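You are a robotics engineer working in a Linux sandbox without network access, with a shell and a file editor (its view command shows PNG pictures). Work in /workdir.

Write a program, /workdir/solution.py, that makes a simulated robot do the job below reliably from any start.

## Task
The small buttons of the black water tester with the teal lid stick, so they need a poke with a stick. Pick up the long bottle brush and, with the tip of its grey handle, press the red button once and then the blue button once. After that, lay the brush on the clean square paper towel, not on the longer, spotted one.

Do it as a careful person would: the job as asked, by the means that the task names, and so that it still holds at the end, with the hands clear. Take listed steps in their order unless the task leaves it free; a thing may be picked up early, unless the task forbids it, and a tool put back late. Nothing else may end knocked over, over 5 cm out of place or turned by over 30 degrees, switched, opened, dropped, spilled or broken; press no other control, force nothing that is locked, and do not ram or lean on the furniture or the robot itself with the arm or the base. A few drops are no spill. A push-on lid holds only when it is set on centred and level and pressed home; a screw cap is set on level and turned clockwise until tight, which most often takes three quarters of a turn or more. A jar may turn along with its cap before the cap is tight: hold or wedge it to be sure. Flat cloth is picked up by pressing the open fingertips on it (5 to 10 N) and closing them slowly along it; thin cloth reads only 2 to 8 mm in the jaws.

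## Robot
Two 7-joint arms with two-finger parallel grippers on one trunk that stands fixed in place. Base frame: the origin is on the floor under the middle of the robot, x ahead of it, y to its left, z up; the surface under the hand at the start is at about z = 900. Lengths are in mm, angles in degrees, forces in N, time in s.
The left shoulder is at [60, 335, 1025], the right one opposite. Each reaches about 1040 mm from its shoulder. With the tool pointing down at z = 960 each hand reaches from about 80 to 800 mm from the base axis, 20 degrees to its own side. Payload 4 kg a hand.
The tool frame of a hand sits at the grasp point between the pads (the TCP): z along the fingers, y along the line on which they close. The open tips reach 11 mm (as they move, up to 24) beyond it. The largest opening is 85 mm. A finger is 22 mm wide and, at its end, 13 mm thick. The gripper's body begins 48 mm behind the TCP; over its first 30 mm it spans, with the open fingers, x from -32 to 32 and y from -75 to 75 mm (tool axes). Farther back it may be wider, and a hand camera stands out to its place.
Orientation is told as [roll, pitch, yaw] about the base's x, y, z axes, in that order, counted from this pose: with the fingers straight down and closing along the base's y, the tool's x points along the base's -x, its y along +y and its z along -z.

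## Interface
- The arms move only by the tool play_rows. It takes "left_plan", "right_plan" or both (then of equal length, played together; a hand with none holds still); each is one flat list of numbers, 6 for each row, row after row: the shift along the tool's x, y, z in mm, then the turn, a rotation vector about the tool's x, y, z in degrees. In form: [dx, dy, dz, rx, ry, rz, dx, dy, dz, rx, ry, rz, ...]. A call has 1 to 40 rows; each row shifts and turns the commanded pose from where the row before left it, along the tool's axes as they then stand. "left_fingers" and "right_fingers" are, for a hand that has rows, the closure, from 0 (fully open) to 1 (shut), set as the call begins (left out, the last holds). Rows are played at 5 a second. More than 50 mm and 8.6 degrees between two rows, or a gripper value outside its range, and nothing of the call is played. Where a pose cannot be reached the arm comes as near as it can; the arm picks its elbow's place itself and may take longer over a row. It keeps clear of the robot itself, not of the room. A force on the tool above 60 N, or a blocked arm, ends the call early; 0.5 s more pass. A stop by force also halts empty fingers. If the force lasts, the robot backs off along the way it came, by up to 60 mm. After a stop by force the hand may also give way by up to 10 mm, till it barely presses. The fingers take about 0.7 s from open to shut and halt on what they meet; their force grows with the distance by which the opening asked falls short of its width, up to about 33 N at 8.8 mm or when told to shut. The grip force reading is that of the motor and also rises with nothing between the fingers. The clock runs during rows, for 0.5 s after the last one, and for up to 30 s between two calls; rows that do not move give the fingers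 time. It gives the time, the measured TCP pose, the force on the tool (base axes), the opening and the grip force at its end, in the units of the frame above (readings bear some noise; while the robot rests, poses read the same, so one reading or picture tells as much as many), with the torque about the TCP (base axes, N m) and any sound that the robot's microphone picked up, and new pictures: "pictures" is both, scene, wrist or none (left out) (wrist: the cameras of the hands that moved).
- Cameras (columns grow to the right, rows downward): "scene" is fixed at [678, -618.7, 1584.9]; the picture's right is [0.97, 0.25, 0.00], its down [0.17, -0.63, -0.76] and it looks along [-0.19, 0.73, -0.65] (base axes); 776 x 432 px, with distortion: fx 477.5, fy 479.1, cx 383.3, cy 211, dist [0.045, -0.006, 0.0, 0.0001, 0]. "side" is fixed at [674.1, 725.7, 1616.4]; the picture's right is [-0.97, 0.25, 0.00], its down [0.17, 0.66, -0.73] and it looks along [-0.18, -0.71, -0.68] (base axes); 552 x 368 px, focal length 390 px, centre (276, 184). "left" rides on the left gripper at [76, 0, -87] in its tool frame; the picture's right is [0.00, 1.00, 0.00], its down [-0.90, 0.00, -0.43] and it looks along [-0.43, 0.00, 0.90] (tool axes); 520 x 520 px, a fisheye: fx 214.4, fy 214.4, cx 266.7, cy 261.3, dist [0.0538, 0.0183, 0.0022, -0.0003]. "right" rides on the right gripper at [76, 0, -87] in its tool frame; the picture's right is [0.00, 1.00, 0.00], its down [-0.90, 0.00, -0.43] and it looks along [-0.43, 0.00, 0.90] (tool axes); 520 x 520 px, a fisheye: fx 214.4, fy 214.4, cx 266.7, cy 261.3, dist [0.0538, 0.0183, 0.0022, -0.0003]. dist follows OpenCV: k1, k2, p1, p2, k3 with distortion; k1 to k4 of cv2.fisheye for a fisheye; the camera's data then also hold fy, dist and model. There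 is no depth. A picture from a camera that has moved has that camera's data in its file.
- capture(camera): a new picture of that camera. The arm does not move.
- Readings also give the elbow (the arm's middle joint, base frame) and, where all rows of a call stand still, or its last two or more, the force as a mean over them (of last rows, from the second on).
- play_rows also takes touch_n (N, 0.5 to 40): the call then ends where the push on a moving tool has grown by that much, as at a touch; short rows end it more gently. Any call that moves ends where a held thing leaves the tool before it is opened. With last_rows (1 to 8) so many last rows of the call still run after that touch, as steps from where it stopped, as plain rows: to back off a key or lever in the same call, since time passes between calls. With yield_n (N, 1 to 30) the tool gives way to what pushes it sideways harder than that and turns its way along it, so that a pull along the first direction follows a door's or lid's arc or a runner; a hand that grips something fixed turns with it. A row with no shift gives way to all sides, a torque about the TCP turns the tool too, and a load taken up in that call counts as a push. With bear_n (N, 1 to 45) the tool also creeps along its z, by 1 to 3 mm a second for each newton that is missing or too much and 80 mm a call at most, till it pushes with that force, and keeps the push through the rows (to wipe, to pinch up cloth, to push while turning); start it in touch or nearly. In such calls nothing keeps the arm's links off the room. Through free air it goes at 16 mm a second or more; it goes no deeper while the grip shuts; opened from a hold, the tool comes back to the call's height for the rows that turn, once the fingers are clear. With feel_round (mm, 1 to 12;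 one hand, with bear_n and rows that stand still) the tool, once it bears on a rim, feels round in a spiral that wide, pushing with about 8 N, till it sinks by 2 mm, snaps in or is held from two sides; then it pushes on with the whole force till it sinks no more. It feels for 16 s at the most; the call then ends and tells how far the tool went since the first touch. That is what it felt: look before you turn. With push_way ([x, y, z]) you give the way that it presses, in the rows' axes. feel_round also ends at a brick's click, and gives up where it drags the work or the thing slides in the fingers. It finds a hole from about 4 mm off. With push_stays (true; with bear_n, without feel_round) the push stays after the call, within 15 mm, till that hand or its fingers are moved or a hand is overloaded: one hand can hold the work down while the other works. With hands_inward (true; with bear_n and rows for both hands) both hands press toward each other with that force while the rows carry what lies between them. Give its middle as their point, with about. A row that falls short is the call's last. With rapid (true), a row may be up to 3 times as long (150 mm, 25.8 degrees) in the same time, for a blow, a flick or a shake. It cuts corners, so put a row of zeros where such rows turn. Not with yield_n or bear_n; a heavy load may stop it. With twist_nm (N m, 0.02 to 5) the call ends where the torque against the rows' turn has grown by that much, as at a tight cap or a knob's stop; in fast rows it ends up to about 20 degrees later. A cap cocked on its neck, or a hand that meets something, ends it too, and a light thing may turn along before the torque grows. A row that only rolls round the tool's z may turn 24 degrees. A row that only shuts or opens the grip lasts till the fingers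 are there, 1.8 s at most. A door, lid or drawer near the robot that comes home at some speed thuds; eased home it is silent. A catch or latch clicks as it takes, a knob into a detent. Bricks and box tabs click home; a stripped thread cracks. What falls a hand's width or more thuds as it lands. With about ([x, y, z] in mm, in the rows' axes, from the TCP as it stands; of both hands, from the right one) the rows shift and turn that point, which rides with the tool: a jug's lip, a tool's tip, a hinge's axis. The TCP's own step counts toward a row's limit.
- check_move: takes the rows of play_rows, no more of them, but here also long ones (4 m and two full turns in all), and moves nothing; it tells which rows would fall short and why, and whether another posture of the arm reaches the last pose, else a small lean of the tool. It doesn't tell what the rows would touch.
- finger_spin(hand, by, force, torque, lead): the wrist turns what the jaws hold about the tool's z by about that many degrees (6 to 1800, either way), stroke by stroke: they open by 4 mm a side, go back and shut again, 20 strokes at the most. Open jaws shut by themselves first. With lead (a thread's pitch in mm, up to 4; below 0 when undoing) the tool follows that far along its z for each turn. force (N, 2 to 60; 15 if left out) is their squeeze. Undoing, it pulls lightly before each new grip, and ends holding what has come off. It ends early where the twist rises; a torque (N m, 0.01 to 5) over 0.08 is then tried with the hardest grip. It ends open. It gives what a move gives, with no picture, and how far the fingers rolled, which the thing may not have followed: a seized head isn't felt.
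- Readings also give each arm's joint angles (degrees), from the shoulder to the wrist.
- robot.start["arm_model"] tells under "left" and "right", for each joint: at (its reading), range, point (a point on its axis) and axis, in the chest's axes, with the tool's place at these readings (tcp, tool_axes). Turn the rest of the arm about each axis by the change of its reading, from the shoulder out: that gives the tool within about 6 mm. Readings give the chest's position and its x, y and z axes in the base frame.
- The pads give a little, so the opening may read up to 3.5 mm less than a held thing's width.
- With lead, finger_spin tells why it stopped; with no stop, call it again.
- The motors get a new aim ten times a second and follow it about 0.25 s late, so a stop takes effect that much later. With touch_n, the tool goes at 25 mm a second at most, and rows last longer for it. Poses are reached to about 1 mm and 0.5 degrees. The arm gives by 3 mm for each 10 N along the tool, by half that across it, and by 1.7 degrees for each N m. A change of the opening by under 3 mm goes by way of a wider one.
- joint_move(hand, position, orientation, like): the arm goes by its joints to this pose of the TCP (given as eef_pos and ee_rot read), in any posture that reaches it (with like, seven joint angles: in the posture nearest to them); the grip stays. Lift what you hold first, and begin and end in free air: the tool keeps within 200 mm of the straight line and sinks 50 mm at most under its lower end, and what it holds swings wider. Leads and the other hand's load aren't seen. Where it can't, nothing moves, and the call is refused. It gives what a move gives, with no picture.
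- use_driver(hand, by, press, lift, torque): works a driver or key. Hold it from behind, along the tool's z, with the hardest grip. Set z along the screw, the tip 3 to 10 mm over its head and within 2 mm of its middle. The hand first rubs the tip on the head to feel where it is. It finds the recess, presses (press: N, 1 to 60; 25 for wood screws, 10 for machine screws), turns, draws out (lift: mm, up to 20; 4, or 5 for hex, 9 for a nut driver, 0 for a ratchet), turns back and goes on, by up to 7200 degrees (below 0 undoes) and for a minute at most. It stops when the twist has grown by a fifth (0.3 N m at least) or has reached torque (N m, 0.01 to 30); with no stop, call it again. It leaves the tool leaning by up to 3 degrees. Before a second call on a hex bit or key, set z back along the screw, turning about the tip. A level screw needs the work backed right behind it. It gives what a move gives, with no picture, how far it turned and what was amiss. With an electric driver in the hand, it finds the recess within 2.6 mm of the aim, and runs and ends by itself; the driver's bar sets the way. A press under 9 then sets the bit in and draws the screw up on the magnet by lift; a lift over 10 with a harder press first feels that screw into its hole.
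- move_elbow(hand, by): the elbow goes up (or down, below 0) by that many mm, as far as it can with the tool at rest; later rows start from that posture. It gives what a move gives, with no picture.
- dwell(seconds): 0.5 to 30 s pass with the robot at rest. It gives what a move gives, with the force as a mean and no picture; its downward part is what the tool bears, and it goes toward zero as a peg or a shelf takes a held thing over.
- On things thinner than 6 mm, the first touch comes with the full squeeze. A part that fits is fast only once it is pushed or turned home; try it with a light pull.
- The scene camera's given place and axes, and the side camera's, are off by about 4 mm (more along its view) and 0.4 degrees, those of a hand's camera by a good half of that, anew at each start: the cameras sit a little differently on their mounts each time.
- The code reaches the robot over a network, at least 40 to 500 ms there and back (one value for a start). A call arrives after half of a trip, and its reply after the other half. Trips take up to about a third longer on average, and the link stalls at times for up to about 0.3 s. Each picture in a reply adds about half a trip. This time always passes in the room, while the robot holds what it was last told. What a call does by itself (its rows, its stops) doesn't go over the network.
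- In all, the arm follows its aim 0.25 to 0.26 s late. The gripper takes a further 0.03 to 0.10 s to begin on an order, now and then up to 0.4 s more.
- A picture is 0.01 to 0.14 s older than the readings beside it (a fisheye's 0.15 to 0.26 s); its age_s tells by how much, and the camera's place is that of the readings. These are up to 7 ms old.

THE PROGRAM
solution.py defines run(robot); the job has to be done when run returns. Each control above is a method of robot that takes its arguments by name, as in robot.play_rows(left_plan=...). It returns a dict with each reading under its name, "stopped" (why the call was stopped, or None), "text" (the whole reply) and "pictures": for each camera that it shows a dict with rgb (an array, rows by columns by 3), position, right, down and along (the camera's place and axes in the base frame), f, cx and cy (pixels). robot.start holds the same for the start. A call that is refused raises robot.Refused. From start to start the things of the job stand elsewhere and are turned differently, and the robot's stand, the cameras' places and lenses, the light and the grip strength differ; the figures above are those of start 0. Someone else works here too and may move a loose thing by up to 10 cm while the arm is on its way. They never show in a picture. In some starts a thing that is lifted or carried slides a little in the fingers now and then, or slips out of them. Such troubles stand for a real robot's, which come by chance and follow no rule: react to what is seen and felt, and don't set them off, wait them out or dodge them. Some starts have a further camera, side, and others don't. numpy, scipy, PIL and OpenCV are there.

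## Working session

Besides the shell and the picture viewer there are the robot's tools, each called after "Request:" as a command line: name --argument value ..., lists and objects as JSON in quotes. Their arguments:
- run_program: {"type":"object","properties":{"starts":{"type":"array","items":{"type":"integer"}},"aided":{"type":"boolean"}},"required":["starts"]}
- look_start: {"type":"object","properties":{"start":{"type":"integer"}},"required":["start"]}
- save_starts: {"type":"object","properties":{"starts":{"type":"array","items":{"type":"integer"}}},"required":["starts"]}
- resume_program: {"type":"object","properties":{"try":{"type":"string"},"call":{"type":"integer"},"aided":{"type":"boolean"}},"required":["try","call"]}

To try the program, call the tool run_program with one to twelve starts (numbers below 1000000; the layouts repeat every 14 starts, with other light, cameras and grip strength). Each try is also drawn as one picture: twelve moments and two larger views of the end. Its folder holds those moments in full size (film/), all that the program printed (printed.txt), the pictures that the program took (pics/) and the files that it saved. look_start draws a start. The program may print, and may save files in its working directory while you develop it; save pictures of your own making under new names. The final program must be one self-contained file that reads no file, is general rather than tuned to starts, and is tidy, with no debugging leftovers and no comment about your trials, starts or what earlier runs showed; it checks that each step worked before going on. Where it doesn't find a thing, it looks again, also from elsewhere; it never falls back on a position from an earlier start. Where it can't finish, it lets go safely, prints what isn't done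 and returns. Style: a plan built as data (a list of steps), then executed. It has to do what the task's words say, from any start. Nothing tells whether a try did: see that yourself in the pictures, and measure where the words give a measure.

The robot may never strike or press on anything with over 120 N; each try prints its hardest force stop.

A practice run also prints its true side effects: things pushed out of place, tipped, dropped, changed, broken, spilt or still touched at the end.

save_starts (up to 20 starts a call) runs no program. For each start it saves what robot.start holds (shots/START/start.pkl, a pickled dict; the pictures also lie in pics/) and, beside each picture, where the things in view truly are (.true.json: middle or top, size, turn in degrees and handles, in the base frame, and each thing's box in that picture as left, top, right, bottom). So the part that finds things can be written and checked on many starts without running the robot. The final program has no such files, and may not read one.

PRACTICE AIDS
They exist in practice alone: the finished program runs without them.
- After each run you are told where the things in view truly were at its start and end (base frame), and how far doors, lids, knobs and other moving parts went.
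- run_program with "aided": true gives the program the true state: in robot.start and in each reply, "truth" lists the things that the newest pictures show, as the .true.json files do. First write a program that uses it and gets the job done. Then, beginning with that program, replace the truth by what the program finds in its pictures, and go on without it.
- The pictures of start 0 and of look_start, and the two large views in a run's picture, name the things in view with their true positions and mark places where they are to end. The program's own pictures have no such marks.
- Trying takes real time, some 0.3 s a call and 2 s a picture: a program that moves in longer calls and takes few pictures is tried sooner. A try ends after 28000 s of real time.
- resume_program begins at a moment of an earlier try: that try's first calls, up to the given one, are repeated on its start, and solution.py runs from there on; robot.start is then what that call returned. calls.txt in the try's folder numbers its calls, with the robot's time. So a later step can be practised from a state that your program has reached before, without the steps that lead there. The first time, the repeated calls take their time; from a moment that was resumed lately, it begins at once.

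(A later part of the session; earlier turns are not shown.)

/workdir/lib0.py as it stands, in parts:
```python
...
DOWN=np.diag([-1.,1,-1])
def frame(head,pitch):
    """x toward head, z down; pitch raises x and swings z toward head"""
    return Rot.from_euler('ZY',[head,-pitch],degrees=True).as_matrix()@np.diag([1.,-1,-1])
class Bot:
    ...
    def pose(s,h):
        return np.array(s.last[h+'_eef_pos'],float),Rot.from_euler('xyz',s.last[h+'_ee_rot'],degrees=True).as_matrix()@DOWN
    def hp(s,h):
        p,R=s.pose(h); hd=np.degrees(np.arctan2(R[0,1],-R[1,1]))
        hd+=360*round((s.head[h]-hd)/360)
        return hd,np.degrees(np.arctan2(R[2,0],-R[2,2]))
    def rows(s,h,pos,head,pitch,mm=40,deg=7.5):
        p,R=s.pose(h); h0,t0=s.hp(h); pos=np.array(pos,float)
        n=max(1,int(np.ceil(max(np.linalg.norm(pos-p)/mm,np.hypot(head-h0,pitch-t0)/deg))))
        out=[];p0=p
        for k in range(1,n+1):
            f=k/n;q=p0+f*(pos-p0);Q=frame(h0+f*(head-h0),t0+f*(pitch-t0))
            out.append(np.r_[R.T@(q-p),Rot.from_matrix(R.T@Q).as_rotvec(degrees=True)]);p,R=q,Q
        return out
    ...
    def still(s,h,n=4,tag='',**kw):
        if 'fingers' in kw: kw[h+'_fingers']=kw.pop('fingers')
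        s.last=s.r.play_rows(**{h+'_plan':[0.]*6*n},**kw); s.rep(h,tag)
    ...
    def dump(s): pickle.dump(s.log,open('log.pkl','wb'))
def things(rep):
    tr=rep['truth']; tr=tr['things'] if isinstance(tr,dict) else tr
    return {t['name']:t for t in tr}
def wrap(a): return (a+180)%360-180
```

View /workdir/z.png

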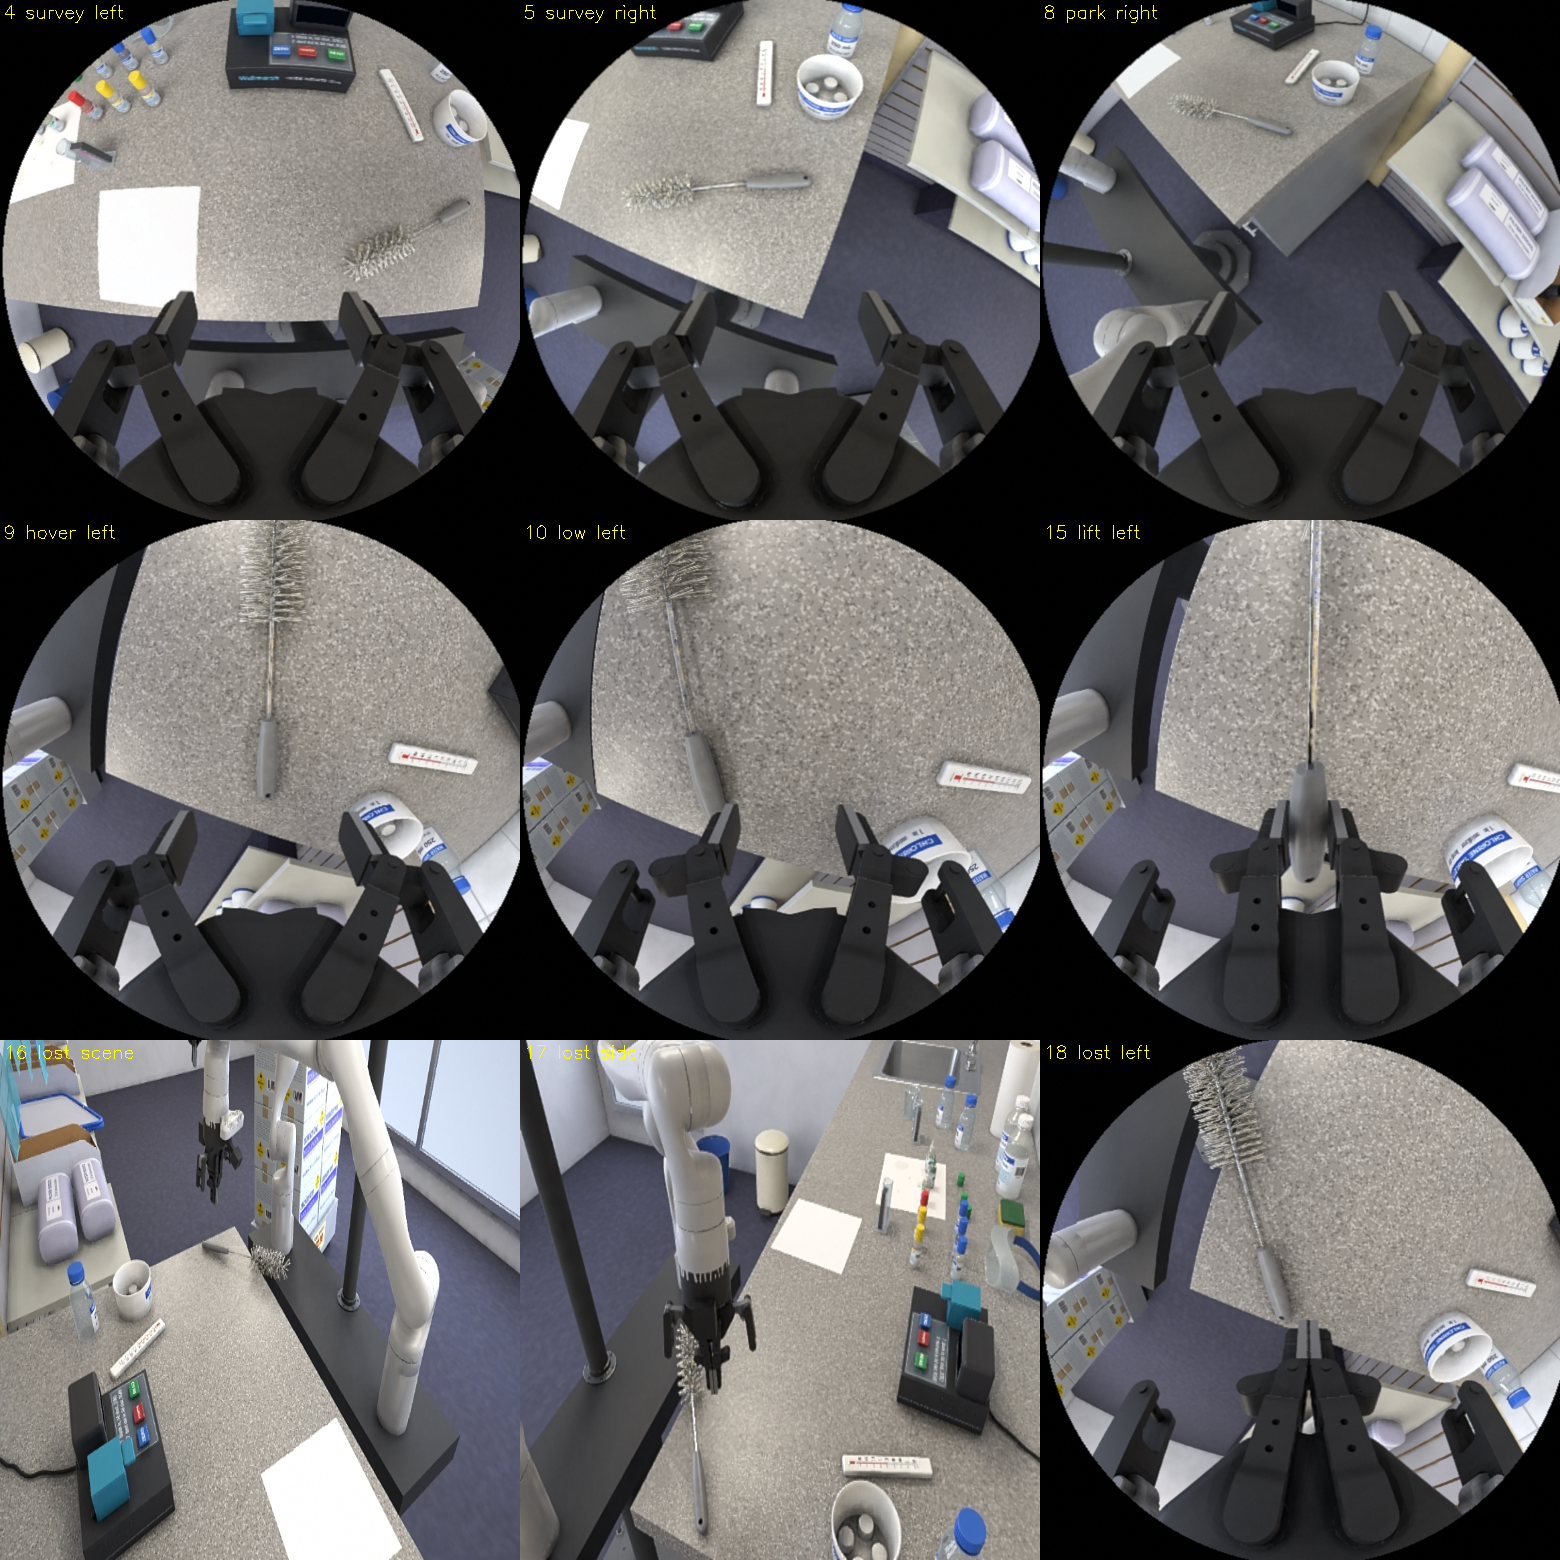

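```bash
cd /workdir; cat > e3.py <<'E'
import builtins
_f=open('dev.txt','w')
def print(*a): builtins.print(*a,file=_f,flush=True)
SH={'left':np.array([60,335,1025.]),'right':np.array([60,-335,1025.])}
def U(h): a=np.radians(h); return np.array([np.cos(a),np.sin(a),0])
class Lost(Exception): pass
def run(robot):
    b=Bot(robot); b.T=things(robot.start); b.held=False
    for c,p in robot.start['pictures'].items(): b.log.append(dict(tag='start',cam=c,pic=p,truth=robot.start['truth'],read={k:v for k,v in robot.start.items() if k not in('pictures','truth')}))
    def rep(h,tag,pos=None):
        L=b.last; err=0 if pos is None else np.linalg.norm(np.array(L[h+'_eef_pos'])-pos)
        if tag: print(f"[{L['clock']}] {tag} {h} err={err:.1f} hp={np.round(b.hp(h),1)} w={L[h+'_gripper_width']} q={np.round(L[h+'_joint angles']).astype(int)} {L.get('heard','')} {(L['stopped'] or '')[:70]}")
        if b.held and (L['left_gripper_width']<10 or 'held thing' in (L['stopped'] or '')): b.held=False; print('LOST',tag,L['left_eef_pos']); raise Lost
    b.rep=rep
    def snap(tag,cams):
        for c in cams:
            r=robot.capture(camera=c); tr=things(r); b.T.update(tr)
            b.log.append(dict(tag=tag,cam=c,pic=r['pictures'][c],truth=r['truth'],read={k:v for k,v in r.items() if k not in('pictures','truth')}))
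            if 'bottle brush' in tr and c==cams[0]:
                t=tr['bottle brush']; p,R=b.pose('left'); h=np.array(t['handles'][0]); d=R.T@(np.array(t['centre'])-h)
                print('    ',tag,'handle',h,t['yaw'],t['tilt'],'in tool',(R.T@(h-p)).round(1),'ang',np.degrees(np.arctan2(d[2],d[0])).round(1),'towel',b.T['spare paper towel']['centre'])
    b.snap=snap; b.done=[]
    try:
        for k in range(4):
            try: go(b,robot); break
            except Lost:
                b.still('left',5,fingers=0); snap('lost',['left','scene'])
                p,R=b.pose('left'); b.go('left',[min(p[0],650),p[1],max(p[2],1130)],tag='clear')
    finally: b.dump()
def home(b,h,pos,hd,pit,like):
    e=Rot.from_matrix(frame(hd,pit)@DOWN).as_euler('xyz',degrees=True)
    b.last=b.r.joint_move(hand=h,position=pos,orientation=[float(x) for x in e],like=like); b.head[h]=hd; b.rep(h,'home',pos)
def grasp(b):
    t=b.T['bottle brush']; d=np.array(t['centre'])-t['handles'][0]; yaw=t['yaw'] if t['tilt']<20 else np.degrees(np.arctan2(d[1],d[0]))
    u=U(yaw); h=np.array(t['handles'][0])+u*15+[0,0,1.3]
    for tilt in (16,24,30):
        z=frame(yaw,-tilt)[:,2]; g=h-z*13.2/-z[2]
        w=g-z*309.5+[0,0,30]
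        if np.linalg.norm(w-SH['left'])<695: break
    az=np.degrees(np.arctan2(w[1]-335,w[0]-60))+10
    return g,az+wrap(yaw-az),tilt,z
def go(b,robot):
    fixed=[c for c in('scene','side') if c in robot.start['pictures']]
    home(b,'right',[400,-200,1160],15,22,[20,-9,0,97,0,72,0]); home(b,'left',[420,220,1150],0,24,[18,-5,0,95,0,70,-18]); b.still('left',1)
    b.snap('survey',['left','right']+fixed)
    b.go('right',[330,-480,1200],45,45,tag='park'); b.snap('park',['right'])
    for k in range(4):
        g,hd,tilt,z=grasp(b)
        r=robot.check_move(left_plan=[float(x) for x in np.ravel(b.rows('left',g-z*130,hd,-tilt,100,25))]); print(r['text'])
        b.go('left',g-z*130,hd,-tilt,tag='hover'); b.still('left',1); b.snap('hover',['left'])
        if np.linalg.norm(grasp(b)[0]-g)>6: print('MOVED hover');continue
        b.go('left',g-z*55,tag='low',mm=20,fingers=.25); b.still('left',1); b.snap('low',['left'])
        if np.linalg.norm(grasp(b)[0]-g)>6: print('MOVED low');b.go('left',g-z*130,tag='back'); continue
        b.go('left',g,hd,-tilt,mm=15,touch_n=6,tag='down'); b.snap('down',['left'])
        if np.linalg.norm(grasp(b)[0]-g)>6: print('MOVED down');b.go('left',g-z*130,tag='back'); continue
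        break
    b.still('left',5,fingers=1,tag='close'); b.snap('closed',['left']); b.held=True
    red=np.array(b.T['power button']['handles'][0]); blue=np.array(b.T['zero button']['handles'][0])
    b.go('left',g+[0,0,25],mm=10,tag='lift'); b.snap('lift',['left'])
    mid=np.array([red[0]-270,red[1]+10,1040]); 
    b.go('left',mid-U(hd)*98,mm=30,tag='lift2'); b.snap('mid',['left'])
    pit=90-tilt-4.8; H=-40
    b.go('left',mid-U(H)*60+[0,0,20],H,0,tag='turn'); b.snap('turn',['left'])
    b.last=robot.move_elbow(hand='left',by=200); b.rep('left','elbow')
    R=frame(H,pit); tip=R.T@np.array([0,0,-67.])+[0,0,13.2/np.cos(np.radians(tilt))]
    if len(b.done)<2:
        b.go('left',red+[-140,70,50]-R@tip,H,pit,tag='stage')
        b.go('right',red+[-95,-110,60],50,75,tag='watch'); b.still('right',1); b.snap('stage',['right','left'])
        for n,B in(('red',red),('blue',blue)):
            if n in b.done: continue
            b.go('left',B+[0,0,30]-R@tip,H,pit,mm=25,tag='over'); b.still('left',1); b.snap('over',['right','left'])
            b.go('left',B+[0,0,12]-R@tip,H,pit,mm=10,tag='near'); b.snap('near',['right'])
            b.go('left',B+[0,0,-14]-R@tip,H,pit,mm=1.5,touch_n=6,tag='touch'); print('   F',b.last['left_force'],'tipz',(b.pose('left')[0]+R@tip)[2].round(1)); b.snap('touch',['right'])
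            b.done.append(n)
            b.go('left',B+[0,0,35]-R@tip,H,pit,mm=15,tag='off'); b.snap('off',['right'])
        b.go('left',red+[-140,70,50]-R@tip,H,pit,tag='away')
        b.go('right',[400,-150,1150],55,50,tag='park')
    tw=np.array(b.T['spare paper towel']['centre'])
    b.go('left',[tw[0]-40,tw[1]-30,1070],-48,0,tag='towel');b.still('left',1); b.snap('towel',['left','right']+fixed)
    tw=np.array(b.T['spare paper towel']['centre'])
    hd=-48;u=U(hd); z=frame(hd,-tilt)[:,2]
    g=tw-u*(165-67)+[0,0,14.3]-z*13.2/-z[2]
    b.go('left',g+[0,0,40],hd,-tilt,tag='overtowel'); b.snap('overtowel',['left','right'])
    b.go('left',g+[0,0,-4],mm=2.5,touch_n=3,tag='set'); b.snap('set',['left']); b.held=False
    b.still('left',5,fingers=.45,tag='open')
    b.go('left',g+[0,0,190],hd,0,tag='up'); b.still('left',1); b.snap('end',['left']+fixed)
E
cat lib0.py e3.py > solution.py
```

```text
(no output)
```

Request:
run_program --starts '[3,4,5,7,8,9,10,11,12,13]' --aided true

```text
start 3: the program ran to its end; ended at 120 s after 71 calls; force stops 0; side effects: none; picture: runs/004_start3/film.png
truly, at the start (base frame, mm): bottle brush middle [589.0, 140.0, 932.0], turned -159.0 degrees; power button middle [830.0, 55.0, 966.0], slid to -0.0 (shut 0.0, open 3.0); zero button middle [830.0, 98.0, 966.0], slid to -0.0 (shut 0.0, open 3.0); spare paper towel middle [500.0, 350.0, 900.0]; chlorine comparator middle [678.0, 454.0, 947.0], turned -96.0 degrees
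truly, at the end (base frame, mm): bottle brush middle [499.0, 352.0, 933.0], turned -48.0 degrees; power button middle [830.0, 55.0, 966.0], slid to -0.0 (shut 0.0, open 3.0); zero button middle [830.0, 98.0, 966.0], slid to -0.0 (shut 0.0, open 3.0); spare paper towel middle [500.0, 348.0, 900.0]; chlorine comparator middle [678.0, 454.0, 947.0], turned -96.0 degrees; yellow dropper cap middle [790.0, 410.0, 971.0], turned -82.0 degrees; red dropper cap middle [790.0, 480.0, 971.0], turned -79.0 degrees; yellow dropper cap middle [790.0, 340.0, 971.0], turned -85.0 degrees; dpd buffer dropper middle [790.0, 410.0, 940.0], turned -82.0 degrees; phenol red dropper middle [790.0, 480.0, 940.0], turned -79.0 degrees; dpd dye dropper middle [790.0, 340.0, 940.0], turned -85.0 degrees; pool thermometer middle [730.0, -211.0, 907.0], turned -70.0 degrees; tablet tub middle [710.0, -341.0, 930.0], turned -90.0 degrees; acid titrant dropper middle [790.0, 600.0, 941.0], turned -85.0 degrees; chlorine tablet middle [710.0, -369.0, 911.0], turned -90.0 degrees
truly, parts that move: power button slides from 0 (shut) to 3 (open) mm: -0 at the start, -0 to 2.8 on the way, -0 at the end; zero button slides from 0 (shut) to 3 (open) mm: -0 at the start, -0 to 2.7 on the way, -0 at the end; read button slides from 0 (shut) to 3 (open) mm: -0 at the start, -0 to -0 on the way, -0 at the end; photometer lid turns from 0 (shut) to 88 (open) degrees: -0 at the start, -0 to -0 on the way, -0 at the end; top right test bench drawer slides from 0 (shut) to 655 (open) mm: 0 at the start, 0 to 0 on the way, 0 at the end

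start 4: the program ran to its end; ended at 100 s after 71 calls; force stops 0; side effects: none; picture: runs/004_start4/film.png
truly, at the start (base frame, mm): bottle brush middle [485.0, -58.0, 932.0], turned 115.0 degrees; power button middle [780.0, 155.0, 966.0], slid to -0.0 (shut 0.0, open 3.0); zero button middle [780.0, 198.0, 966.0], slid to -0.0 (shut 0.0, open 3.0); spare paper towel middle [450.0, 450.0, 900.0]; chlorine tablet middle [697.0, -180.0, 911.0], turned -90.0 degrees; pool thermometer middle [745.0, -50.0, 907.0], turned -70.0 degrees; chlorine tablet middle [725.0, -152.0, 911.0], turned -90.0 degrees; tablet tub middle [725.0, -180.0, 930.0], turned -90.0 degrees; read button middle [780.0, 105.0, 966.0], slid to -0.0 (shut 0.0, open 3.0); chlorine tablet middle [725.0, -208.0, 911.0], turned -90.0 degrees; chlorine tablet middle [753.0, -180.0, 911.0], turned -90.0 degrees; chlorine comparator middle [628.0, 554.0, 947.0], turned -96.0 degrees; top right test bench drawer middle [651.0, -63.0, 769.0], slid to 0.0 (shut 0.0, open 655.0)
truly, at the end (base frame, mm): bottle brush middle [447.0, 450.0, 933.0], turned -48.0 degrees; power button middle [780.0, 155.0, 966.0], slid to -0.0 (shut 0.0, open 3.0); zero button middle [780.0, 198.0, 966.0], slid to -0.0 (shut 0.0, open 3.0); spare paper towel middle [450.0, 450.0, 900.0]; chlorine comparator middle [628.0, 554.0, 947.0], turned -96.0 degrees; chlorine tablet middle [697.0, -180.0, 911.0], turned -90.0 degrees; yellow dropper cap middle [740.0, 510.0, 971.0], turned -82.0 degrees; red dropper cap middle [740.0, 580.0, 971.0], turned -79.0 degrees; yellow dropper cap middle [740.0, 440.0, 971.0], turned -85.0 degrees; tablet tub middle [725.0, -180.0, 930.0], turned -90.0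 degrees; dpd buffer dropper middle [740.0, 510.0, 940.0], turned -82.0 degrees; chlorine tablet middle [725.0, -152.0, 911.0], turned -90.0 degrees; phenol red dropper middle [740.0, 580.0, 940.0], turned -79.0 degrees; chlorine tablet middle [725.0, -208.0, 911.0], turned -90.0 degrees; dpd dye dropper middle [740.0, 440.0, 940.0], turned -85.0 degrees; chlorine tablet middle [753.0, -180.0, 911.0], turned -90.0 degrees
truly, parts that move: power button slides from 0 (shut) to 3 (open) mm: -0 at the start, -0 to 2.8 on the way, -0 at the end; zero button slides from 0 (shut) to 3 (open) mm: -0 at the start, -0 to 2.6 on the way, -0 at the end; read button slides from 0 (shut) to 3 (open) mm: -0 at the start, -0 to -0 on the way, -0 at the end; top right test bench drawer slides from 0 (shut) to 655 (open) mm: 0 at the start, 0 to 0 on the way, 0 at the end; second right test bench drawer slides from 0 (shut) to 655 (open) mm: 0 at the start, 0 to 0 on the way, 0 at the end; photometer lid turns from 0 (shut) to 88 (open) degrees: -0 at the start, -0 to -0 on the way, -0 at the end

start 5: the program ran to its end; ended at 90 s after 71 calls; force stops 0; side effects: none; picture: runs/004_start5/film.png
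truly, at the start (base frame, mm): bottle brush middle [455.0, 165.0, 932.0], turned 28.0 degrees; power button middle [780.0, 155.0, 966.0], slid to -0.0 (shut 0.0, open 3.0); zero button middle [780.0, 198.0, 966.0], slid to -0.0 (shut 0.0, open 3.0); spare paper towel middle [450.0, 450.0, 900.0]; pool thermometer middle [680.0, -4.0, 907.0], turned -70.0 degrees; chlorine tablet middle [632.0, -134.0, 911.0], turned -90.0 degrees; chlorine tablet middle [660.0, -106.0, 911.0], turned -90.0 degrees; tablet tub middle [660.0, -134.0, 930.0], turned -90.0 degrees; chlorine comparator middle [628.0, 554.0, 947.0], turned -96.0 degrees; chlorine tablet middle [660.0, -162.0, 911.0], turned -90.0 degrees; chlorine tablet middle [688.0, -134.0, 911.0], turned -90.0 degrees; read button middle [780.0, 105.0, 966.0], slid to -0.0 (shut 0.0, open 3.0); spare sample bottle cap middle [800.0, -124.0, 1023.0], turned -84.0 degrees; yellow dropper cap middle [740.0, 440.0, 971.0], turned -85.0 degrees; yellow dropper cap middle [740.0, 510.0, 971.0], turned -82.0 degrees; spare sample bottle middle [800.0, -124.0, 964.0], turned -84.0 degrees
truly, at the end (base frame, mm): bottle brush middle [449.0, 449.0, 933.0], turned -47.0 degrees; power button middle [780.0, 155.0, 966.0], slid to -0.0 (shut 0.0, open 3.0); zero button middle [780.0, 198.0, 966.0], slid to -0.0 (shut 0.0, open 3.0); spare paper towel middle [450.0, 450.0, 900.0]; chlorine comparator middle [628.0, 554.0, 947.0], turned -96.0 degrees; chlorine tablet middle [632.0, -134.0, 911.0], turned -90.0 degrees; tablet tub middle [660.0, -134.0, 930.0], turned -90.0 degrees; chlorine tablet middle [660.0, -162.0, 911.0], turned -90.0 degrees; chlorine tablet middle [660.0, -106.0, 911.0], turned -90.0 degrees;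 chlorine tablet middle [688.0, -134.0, 911.0], turned -90.0 degrees; yellow dropper cap middle [740.0, 510.0, 971.0], turned -82.0 degrees; red dropper cap middle [740.0, 580.0, 971.0], turned -79.0 degrees; yellow dropper cap middle [740.0, 440.0, 971.0], turned -85.0 degrees; dpd buffer dropper middle [740.0, 510.0, 940.0], turned -82.0 degrees; pool thermometer middle [680.0, -4.0, 907.0], turned -70.0 degrees; phenol red dropper middle [740.0, 580.0, 940.0], turned -79.0 degrees
truly, parts that move: power button slides from 0 (shut) to 3 (open) mm: -0 at the start, -0 to 2.7 on the way, -0 at the end; zero button slides from 0 (shut) to 3 (open) mm: -0 at the start, -0 to 2.7 on the way, -0 at the end; read button slides from 0 (shut) to 3 (open) mm: -0 at the start, -0 to -0 on the way, -0 at the end; top right test bench drawer slides from 0 (shut) to 655 (open) mm: 0 at the start, 0 to 0 on the way, 0 at the end; second right test bench drawer slides from 0 (shut) to 655 (open) mm: 0 at the start, 0 to 0 on the way, 0 at the end; photometer lid turns from 0 (shut) to 88 (open) degrees: -0 at the start, -0 to -0 on the way, -0 at the end

start 7: the program ran to its end; ended at 100 s after 79 calls; force stops 0; side effects: none; picture: runs/004_start7/film.png
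truly, at the start (base frame, mm): bottle brush middle [543.0, 133.0, 932.0], turned 173.0 degrees; power button middle [830.0, 55.0, 966.0], slid to -0.0 (shut 0.0, open 3.0); zero button middle [830.0, 98.0, 966.0], slid to -0.0 (shut 0.0, open 3.0); spare paper towel middle [500.0, 350.0, 900.0]; pool thermometer middle [730.0, -178.0, 907.0], turned -70.0 degrees; tablet tub middle [710.0, -308.0, 930.0], turned -90.0 degrees; chlorine tablet middle [710.0, -336.0, 911.0], turned -90.0 degrees; read button middle [830.0, 5.0, 966.0], slid to -0.0 (shut 0.0, open 3.0); top right test bench drawer middle [701.0, -163.0, 769.0], slid to 0.0 (shut 0.0, open 655.0); chlorine comparator middle [678.0, 454.0, 947.0], turned -96.0 degrees
truly, at the end (base frame, mm): bottle brush middle [495.0, 350.0, 933.0], turned -48.0 degrees; power button middle [830.0, 55.0, 966.0], slid to -0.0 (shut 0.0, open 3.0); zero button middle [830.0, 98.0, 966.0], slid to -0.0 (shut 0.0, open 3.0); spare paper towel middle [500.0, 350.0, 900.0]; chlorine comparator middle [678.0, 454.0, 947.0], turned -96.0 degrees; yellow dropper cap middle [790.0, 410.0, 971.0], turned -82.0 degrees; red dropper cap middle [790.0, 480.0, 971.0], turned -79.0 degrees; yellow dropper cap middle [790.0, 340.0, 971.0], turned -85.0 degrees; dpd buffer dropper middle [790.0, 410.0, 940.0], turned -82.0 degrees; phenol red dropper middle [790.0, 480.0, 940.0], turned -79.0 degrees; dpd dye dropper middle [790.0, 340.0, 940.0], turned -85.0 degrees; pool thermometer middle [730.0, -178.0, 907.0], turned -70.0 degrees; chlorine tablet middle [710.0, -280.0, 911.0], turned -90.0 degrees; tablet tub middle [710.0, -308.0, 930.0], turned -90.0 degrees; chlorine tablet middle [710.0, -336.0, 911.0], turned -90.0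 degrees; acid titrant dropper middle [790.0, 600.0, 941.0], turned -85.0 degrees
truly, parts that move: power button slides from 0 (shut) to 3 (open) mm: -0 at the start, -0 to 2.8 on the way, -0 at the end; zero button slides from 0 (shut) to 3 (open) mm: -0 at the start, -0 to 2.7 on the way, -0 at the end; read button slides from 0 (shut) to 3 (open) mm: -0 at the start, -0 to -0 on the way, -0 at the end; top right test bench drawer slides from 0 (shut) to 655 (open) mm: 0 at the start, 0 to 0 on the way, 0 at the end; photometer lid turns from 0 (shut) to 88 (open) degrees: -0 at the start, -0 to -0 on the way, -0 at the end; second right test bench drawer slides from 0 (shut) to 655 (open) mm: 0 at the start, 0 to 0 on the way, 0 at the end

start 8: the program ran to its end; ended at 116 s after 98 calls; force stops 0; side effects: none; picture: runs/004_start8/film.png
truly, at the start (base frame, mm): bottle brush middle [570.0, 185.0, 932.0], turned 11.0 degrees; power button middle [880.0, 105.0, 966.0], slid to -0.0 (shut 0.0, open 3.0); zero button middle [880.0, 148.0, 966.0], slid to -0.0 (shut 0.0, open 3.0); spare paper towel middle [550.0, 400.0, 900.0]; chlorine comparator middle [728.0, 504.0, 947.0], turned -96.0 degrees; yellow dropper cap middle [840.0, 460.0, 971.0], turned -82.0 degrees; yellow dropper cap middle [840.0, 390.0, 971.0], turned -85.0 degrees; red dropper cap middle [840.0, 530.0, 971.0], turned -79.0 degrees; dpd buffer dropper middle [840.0, 460.0, 940.0], turned -82.0 degrees; dpd dye dropper middle [840.0, 390.0, 940.0], turned -85.0 degrees; phenol red dropper middle [840.0, 530.0, 940.0], turned -79.0 degrees
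truly, at the end (base frame, mm): bottle brush middle [546.0, 400.0, 932.0], turned -53.0 degrees; power button middle [880.0, 105.0, 966.0], slid to -0.0 (shut 0.0, open 3.0); zero button middle [880.0, 148.0, 966.0], slid to -0.0 (shut 0.0, open 3.0); spare paper towel middle [550.0, 400.0, 900.0]; chlorine comparator middle [728.0, 504.0, 947.0], turned -96.0 degrees; yellow dropper cap middle [840.0, 460.0, 971.0], turned -82.0 degrees; red dropper cap middle [840.0, 530.0, 971.0], turned -79.0 degrees; yellow dropper cap middle [840.0, 390.0, 971.0], turned -85.0 degrees; dpd buffer dropper middle [840.0, 460.0, 940.0], turned -82.0 degrees; phenol red dropper middle [840.0, 530.0, 940.0], turned -79.0 degrees; dpd dye dropper middle [840.0, 390.0, 940.0], turned -85.0 degrees; chlorine tablet middle [732.0, -188.0, 911.0], turned -90.0 degrees; tablet tub middle [760.0, -188.0, 930.0], turned -90.0 degrees; chlorine tablet middle [760.0, -160.0, 911.0], turned -90.0 degrees; chlorine tablet middle [760.0, -216.0, 911.0], turned -90.0 degrees; acid titrant dropper middle [840.0, 650.0, 941.0], turned -85.0 degrees
truly, parts that move: power button slides from 0 (shut) to 3 (open) mm: -0 at the start, -0 to 2.7 on the way, -0 at the end; zero button slides from 0 (shut) to 3 (open) mm: -0 at the start, -0 to 2.7 on the way, -0 at the end; read button slides from 0 (shut) to 3 (open) mm: -0 at the start, -0 to -0 on the way, -0 at the end; photometer lid turns from 0 (shut) to 88 (open) degrees: -0 at the start, -0 to -0 on the way, -0 at the end; top right test bench drawer slides from 0 (shut) to 655 (open) mm: 0 at the start, 0 to 0 on the way, 0 at the end; right test bench cupboard door turns from 0 (shut) to 94 (open) degrees: 0 at the start, 0 to 0 on the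 way, 0 at the end

start 9: the program ran to its end; ended at 93 s after 79 calls; force stops 0; side effects: none; picture: runs/004_start9/film.png
truly, at the start (base frame, mm): bottle brush middle [469.0, -58.0, 932.0], turned 102.0 degrees; power button middle [780.0, 105.0, 966.0], slid to -0.0 (shut 0.0, open 3.0); zero button middle [780.0, 148.0, 966.0], slid to -0.0 (shut 0.0, open 3.0); spare paper towel middle [450.0, 400.0, 900.0]; chlorine tablet middle [589.0, -230.0, 911.0], turned -90.0 degrees; pool thermometer middle [637.0, -100.0, 907.0], turned -70.0 degrees; chlorine tablet middle [617.0, -202.0, 911.0], turned -90.0 degrees; tablet tub middle [617.0, -230.0, 930.0], turned -90.0 degrees; chlorine tablet middle [617.0, -258.0, 911.0], turned -90.0 degrees; chlorine tablet middle [645.0, -230.0, 911.0], turned -90.0 degrees; spare sample bottle cap middle [757.0, -220.0, 1023.0], turned -84.0 degrees
truly, at the end (base frame, mm): bottle brush middle [437.0, 395.0, 930.0], turned -47.0 degrees; power button middle [780.0, 105.0, 966.0], slid to -0.0 (shut 0.0, open 3.0); zero button middle [780.0, 148.0, 966.0], slid to -0.0 (shut 0.0, open 3.0); spare paper towel middle [451.0, 400.0, 900.0]; chlorine comparator middle [628.0, 504.0, 947.0], turned -96.0 degrees; chlorine tablet middle [589.0, -230.0, 911.0], turned -90.0 degrees; tablet tub middle [617.0, -230.0, 930.0], turned -90.0 degrees; chlorine tablet middle [617.0, -202.0, 911.0], turned -90.0 degrees; chlorine tablet middle [617.0, -258.0, 911.0], turned -90.0 degrees; pool thermometer middle [637.0, -100.0, 907.0], turned -70.0 degrees; chlorine tablet middle [645.0, -230.0, 911.0], turned -90.0 degrees; yellow dropper cap middle [740.0, 460.0, 971.0], turned -82.0 degrees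; spare sample bottle cap middle [757.0, -220.0, 1023.0], turned -84.0 degrees; red dropper cap middle [740.0, 530.0, 971.0], turned -79.0 degrees; yellow dropper cap middle [740.0, 390.0, 971.0], turned -85.0 degrees; dpd buffer dropper middle [740.0, 460.0, 940.0], turned -82.0 degrees
truly, parts that move: power button slides from 0 (shut) to 3 (open) mm: -0 at the start, -0 to 2.7 on the way, -0 at the end; zero button slides from 0 (shut) to 3 (open) mm: -0 at the start, -0 to 2.7 on the way, -0 at the end; read button slides from 0 (shut) to 3 (open) mm: -0 at the start, -0 to -0 on the way, -0 at the end; top right test bench drawer slides from 0 (shut) to 655 (open) mm: 0 at the start, 0 to 0 on the way, 0 at the end; photometer lid turns from 0 (shut) to 88 (open) degrees: -0 at the start, -0 to -0 on the way, -0 at the end

start 10: the program ran to its end; ended at 99 s after 79 calls; force stops 0; side effects: none; picture: runs/004_start10/film.png
truly, at the start (base frame, mm): bottle brush middle [410.0, 12.0, 932.0], turned -84.0 degrees; power button middle [780.0, 55.0, 966.0], slid to -0.0 (shut 0.0, open 3.0); zero button middle [780.0, 98.0, 966.0], slid to -0.0 (shut 0.0, open 3.0); spare paper towel middle [450.0, 350.0, 900.0]; chlorine comparator middle [628.0, 454.0, 947.0], turned -96.0 degrees; yellow dropper cap middle [740.0, 340.0, 971.0], turned -85.0 degrees; yellow dropper cap middle [740.0, 410.0, 971.0], turned -82.0 degrees; dpd dye dropper middle [740.0, 340.0, 940.0], turned -85.0 degrees; pool thermometer middle [743.0, -150.0, 907.0], turned -70.0 degrees; read button middle [780.0, 5.0, 966.0], slid to -0.0 (shut 0.0, open 3.0); chlorine tablet middle [695.0, -280.0, 911.0], turned -90.0 degrees
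truly, at the end (base frame, mm): bottle brush middle [449.0, 348.0, 933.0], turned -48.0 degrees; power button middle [780.0, 55.0, 966.0], slid to -0.0 (shut 0.0, open 3.0); zero button middle [780.0, 98.0, 966.0], slid to -0.0 (shut 0.0, open 3.0); spare paper towel middle [450.0, 350.0, 900.0]; chlorine comparator middle [628.0, 454.0, 947.0], turned -96.0 degrees; yellow dropper cap middle [740.0, 410.0, 971.0], turned -82.0 degrees; red dropper cap middle [740.0, 480.0, 971.0], turned -79.0 degrees; yellow dropper cap middle [740.0, 340.0, 971.0], turned -85.0 degrees; dpd buffer dropper middle [740.0, 410.0, 940.0], turned -82.0 degrees; chlorine tablet middle [695.0, -280.0, 911.0], turned -90.0 degrees; phenol red dropper middle [740.0, 480.0, 940.0], turned -79.0 degrees; dpd dye dropper middle [740.0, 340.0, 940.0], turned -85.0 degrees; chlorine tablet middle [723.0, -252.0, 911.0], turned -90.0 degrees; tablet tub middle [723.0, -280.0, 930.0], turned -90.0 degrees; pool thermometer middle [743.0, -150.0, 907.0], turned -70.0 degrees; chlorine tablet middle [723.0, -308.0, 911.0], turned -90.0 degrees
truly, parts that move: power button slides from 0 (shut) to 3 (open) mm: -0 at the start, -0 to 2.6 on the way, -0 at the end; zero button slides from 0 (shut) to 3 (open) mm: -0 at the start, -0 to 2.8 on the way, -0 at the end; read button slides from 0 (shut) to 3 (open) mm: -0 at the start, -0 to -0 on the way, -0 at the end; top right test bench drawer slides from 0 (shut) to 655 (open) mm: 0 at the start, 0 to 0 on the way, 0 at the end; photometer lid turns from 0 (shut) to 88 (open) degrees: -0 at the start, -0 to -0 on the way, -0 at the end

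start 11: the program ran to its end; ended at 95 s after 71 calls; force stops 0; side effects: none; picture: runs/004_start11/film.png
truly, at the start (base frame, mm): bottle brush middle [518.0, -93.0, 932.0], turned -162.0 degrees; power button middle [830.0, 55.0, 966.0], slid to -0.0 (shut 0.0, open 3.0); zero button middle [830.0, 98.0, 966.0], slid to -0.0 (shut 0.0, open 3.0); spare paper towel middle [500.0, 350.0, 900.0]; tablet tub middle [760.0, -280.0, 930.0], turned -90.0 degrees; pool thermometer middle [780.0, -150.0, 907.0], turned -70.0 degrees; chlorine tablet middle [760.0, -308.0, 911.0], turned -90.0 degrees; chlorine tablet middle [788.0, -280.0, 911.0], turned -90.0 degrees; top right test bench drawer middle [701.0, -163.0, 769.0], slid to 0.0 (shut 0.0, open 655.0)
truly, at the end (base frame, mm): bottle brush middle [497.0, 350.0, 933.0], turned -48.0 degrees; power button middle [830.0, 55.0, 966.0], slid to -0.0 (shut 0.0, open 3.0); zero button middle [830.0, 98.0, 966.0], slid to -0.0 (shut 0.0, open 3.0); spare paper towel middle [500.0, 350.0, 900.0]; chlorine comparator middle [678.0, 454.0, 947.0], turned -96.0 degrees; yellow dropper cap middle [790.0, 410.0, 971.0], turned -82.0 degrees; red dropper cap middle [790.0, 480.0, 971.0], turned -79.0 degrees; yellow dropper cap middle [790.0, 340.0, 971.0], turned -85.0 degrees; dpd buffer dropper middle [790.0, 410.0, 940.0], turned -82.0 degrees; phenol red dropper middle [790.0, 480.0, 940.0], turned -79.0 degrees; dpd dye dropper middle [790.0, 340.0, 940.0], turned -85.0 degrees; acid titrant dropper middle [790.0, 600.0, 941.0], turned -85.0 degrees; tablet tub middle [760.0, -280.0, 930.0], turned -90.0 degrees
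truly, parts that move: power button slides from 0 (shut) to 3 (open) mm: -0 at the start, -0 to 2.8 on the way, -0 at the end; zero button slides from 0 (shut) to 3 (open) mm: -0 at the start, -0 to 2.6 on the way, -0 at the end; top right test bench drawer slides from 0 (shut) to 655 (open) mm: 0 at the start, 0 to 0 on the way, 0 at the end; read button slides from 0 (shut) to 3 (open) mm: -0 at the start, -0 to -0 on the way, -0 at the end; photometer lid turns from 0 (shut) to 88 (open) degrees: -0 at the start, -0 to -0 on the way, -0 at the end; second right test bench drawer slides from 0 (shut) to 655 (open) mm: 0 at the start, 0 to 0 on the way, 0 at the end

start 12: the program ran to its end; ended at 107 s after 79 calls; force stops 0; side effects: none; picture: runs/004_start12/film.png
truly, at the start (base frame, mm): bottle brush middle [652.0, 56.0, 932.0], turned -7.0 degrees; power button middle [880.0, 55.0, 966.0], slid to -0.0 (shut 0.0, open 3.0); zero button middle [880.0, 98.0, 966.0], slid to -0.0 (shut 0.0, open 3.0); spare paper towel middle [550.0, 350.0, 900.0]
truly, at the end (base frame, mm): bottle brush middle [548.0, 348.0, 933.0], turned -48.0 degrees; power button middle [880.0, 55.0, 966.0], slid to -0.0 (shut 0.0, open 3.0); zero button middle [880.0, 98.0, 966.0], slid to -0.0 (shut 0.0, open 3.0); spare paper towel middle [550.0, 350.0, 900.0]; chlorine comparator middle [728.0, 454.0, 947.0], turned -96.0 degrees; yellow dropper cap middle [840.0, 410.0, 971.0], turned -82.0 degrees; red dropper cap middle [840.0, 480.0, 971.0], turned -79.0 degrees; yellow dropper cap middle [840.0, 340.0, 971.0], turned -85.0 degrees; chlorine tablet middle [693.0, -252.0, 911.0], turned -90.0 degrees; tablet tub middle [693.0, -280.0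, 930.0], turned -90.0 degrees; pool thermometer middle [713.0, -150.0, 907.0], turned -70.0 degrees; dpd buffer dropper middle [840.0, 410.0, 940.0], turned -82.0 degrees; phenol red dropper middle [840.0, 480.0, 940.0], turned -79.0 degrees; dpd dye dropper middle [840.0, 340.0, 940.0], turned -85.0 degrees; chlorine tablet middle [693.0, -308.0, 911.0], turned -90.0 degrees; chlorine tablet middle [721.0, -280.0, 911.0], turned -90.0 degrees
truly, parts that move: power button slides from 0 (shut) to 3 (open) mm: -0 at the start, -0 to 2.8 on the way, -0 at the end; zero button slides from 0 (shut) to 3 (open) mm: -0 at the start, -0 to 2.7 on the way, -0 at the end; read button slides from 0 (shut) to 3 (open) mm: -0 at the start, -0 to -0 on the way, -0 at the end; photometer lid turns from 0 (shut) to 88 (open) degrees: -0 at the start, -0 to -0 on the way, -0 at the end; top right test bench drawer slides from 0 (shut) to 655 (open) mm: 0 at the start, 0 to 0 on the way, 0 at the end

start 13: the program ran to its end; ended at 101 s after 79 calls; force stops 0; side effects: none; picture: runs/004_start13/film.png
truly, at the start (base frame, mm): bottle brush middle [583.0, -4.0, 932.0], turned -168.0 degrees; power button middle [830.0, 105.0, 966.0], slid to -0.0 (shut 0.0, open 3.0); zero button middle [830.0, 148.0, 966.0], slid to -0.0 (shut 0.0, open 3.0); spare paper towel middle [500.0, 400.0, 900.0]; pool thermometer middle [730.0, -138.0, 907.0], turned -70.0 degrees; chlorine tablet middle [682.0, -268.0, 911.0], turned -90.0 degrees; chlorine tablet middle [710.0, -240.0, 911.0], turned -90.0 degrees; tablet tub middle [710.0, -268.0, 930.0], turned -90.0 degrees; chlorine tablet middle [710.0, -296.0, 911.0], turned -90.0 degrees; chlorine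 tablet middle [738.0, -268.0, 911.0], turned -90.0 degrees; read button middle [830.0, 55.0, 966.0], slid to -0.0 (shut 0.0, open 3.0); top right test bench drawer middle [701.0, -113.0, 769.0], slid to 0.0 (shut 0.0, open 655.0); spare sample bottle cap middle [850.0, -258.0, 1023.0], turned -84.0 degrees; chlorine comparator middle [678.0, 504.0, 947.0], turned -96.0 degrees
truly, at the end (base frame, mm): bottle brush middle [498.0, 399.0, 933.0], turned -47.0 degrees; power button middle [830.0, 105.0, 966.0], slid to -0.0 (shut 0.0, open 3.0); zero button middle [830.0, 148.0, 966.0], slid to -0.0 (shut 0.0, open 3.0); spare paper towel middle [500.0, 400.0, 900.0]; chlorine comparator middle [678.0, 504.0, 947.0], turned -96.0 degrees; yellow dropper cap middle [790.0, 460.0, 971.0], turned -82.0 degrees; red dropper cap middle [790.0, 530.0, 971.0], turned -79.0 degrees; yellow dropper cap middle [790.0, 390.0, 971.0], turned -85.0 degrees; chlorine tablet middle [682.0, -268.0, 911.0], turned -90.0 degrees; dpd buffer dropper middle [790.0, 460.0, 940.0], turned -82.0 degrees; chlorine tablet middle [710.0, -240.0, 911.0], turned -90.0 degrees; phenol red dropper middle [790.0, 530.0, 940.0], turned -79.0 degrees; tablet tub middle [710.0, -268.0, 930.0], turned -90.0 degrees; dpd dye dropper middle [790.0, 390.0, 940.0], turned -85.0 degrees; pool thermometer middle [730.0, -138.0, 907.0], turned -70.0 degrees; chlorine tablet middle [710.0, -296.0, 911.0], turned -90.0 degrees
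truly, parts that move: power button slides from 0 (shut) to 3 (open) mm: -0 at the start, -0 to 2.7 on the way, -0 at the end; zero button slides from 0 (shut) to 3 (open) mm: -0 at the start, -0 to 2.7 on the way, -0 at the end; read button slides from 0 (shut) to 3 (open) mm: -0 at the start, -0 to -0 on the way, -0 at the end; top right test bench drawer slides from 0 (shut) to 655 (open) mm: 0 at the start, 0 to 0 on the way, 0 at the end; photometer lid turns from 0 (shut) to 88 (open) degrees: -0 at the start, -0 to -0 on the way, -0 at the end; second right test bench drawer slides from 0 (shut) to 655 (open) mm: 0 at the start, 0 to 0 on the way, 0 at the end
```

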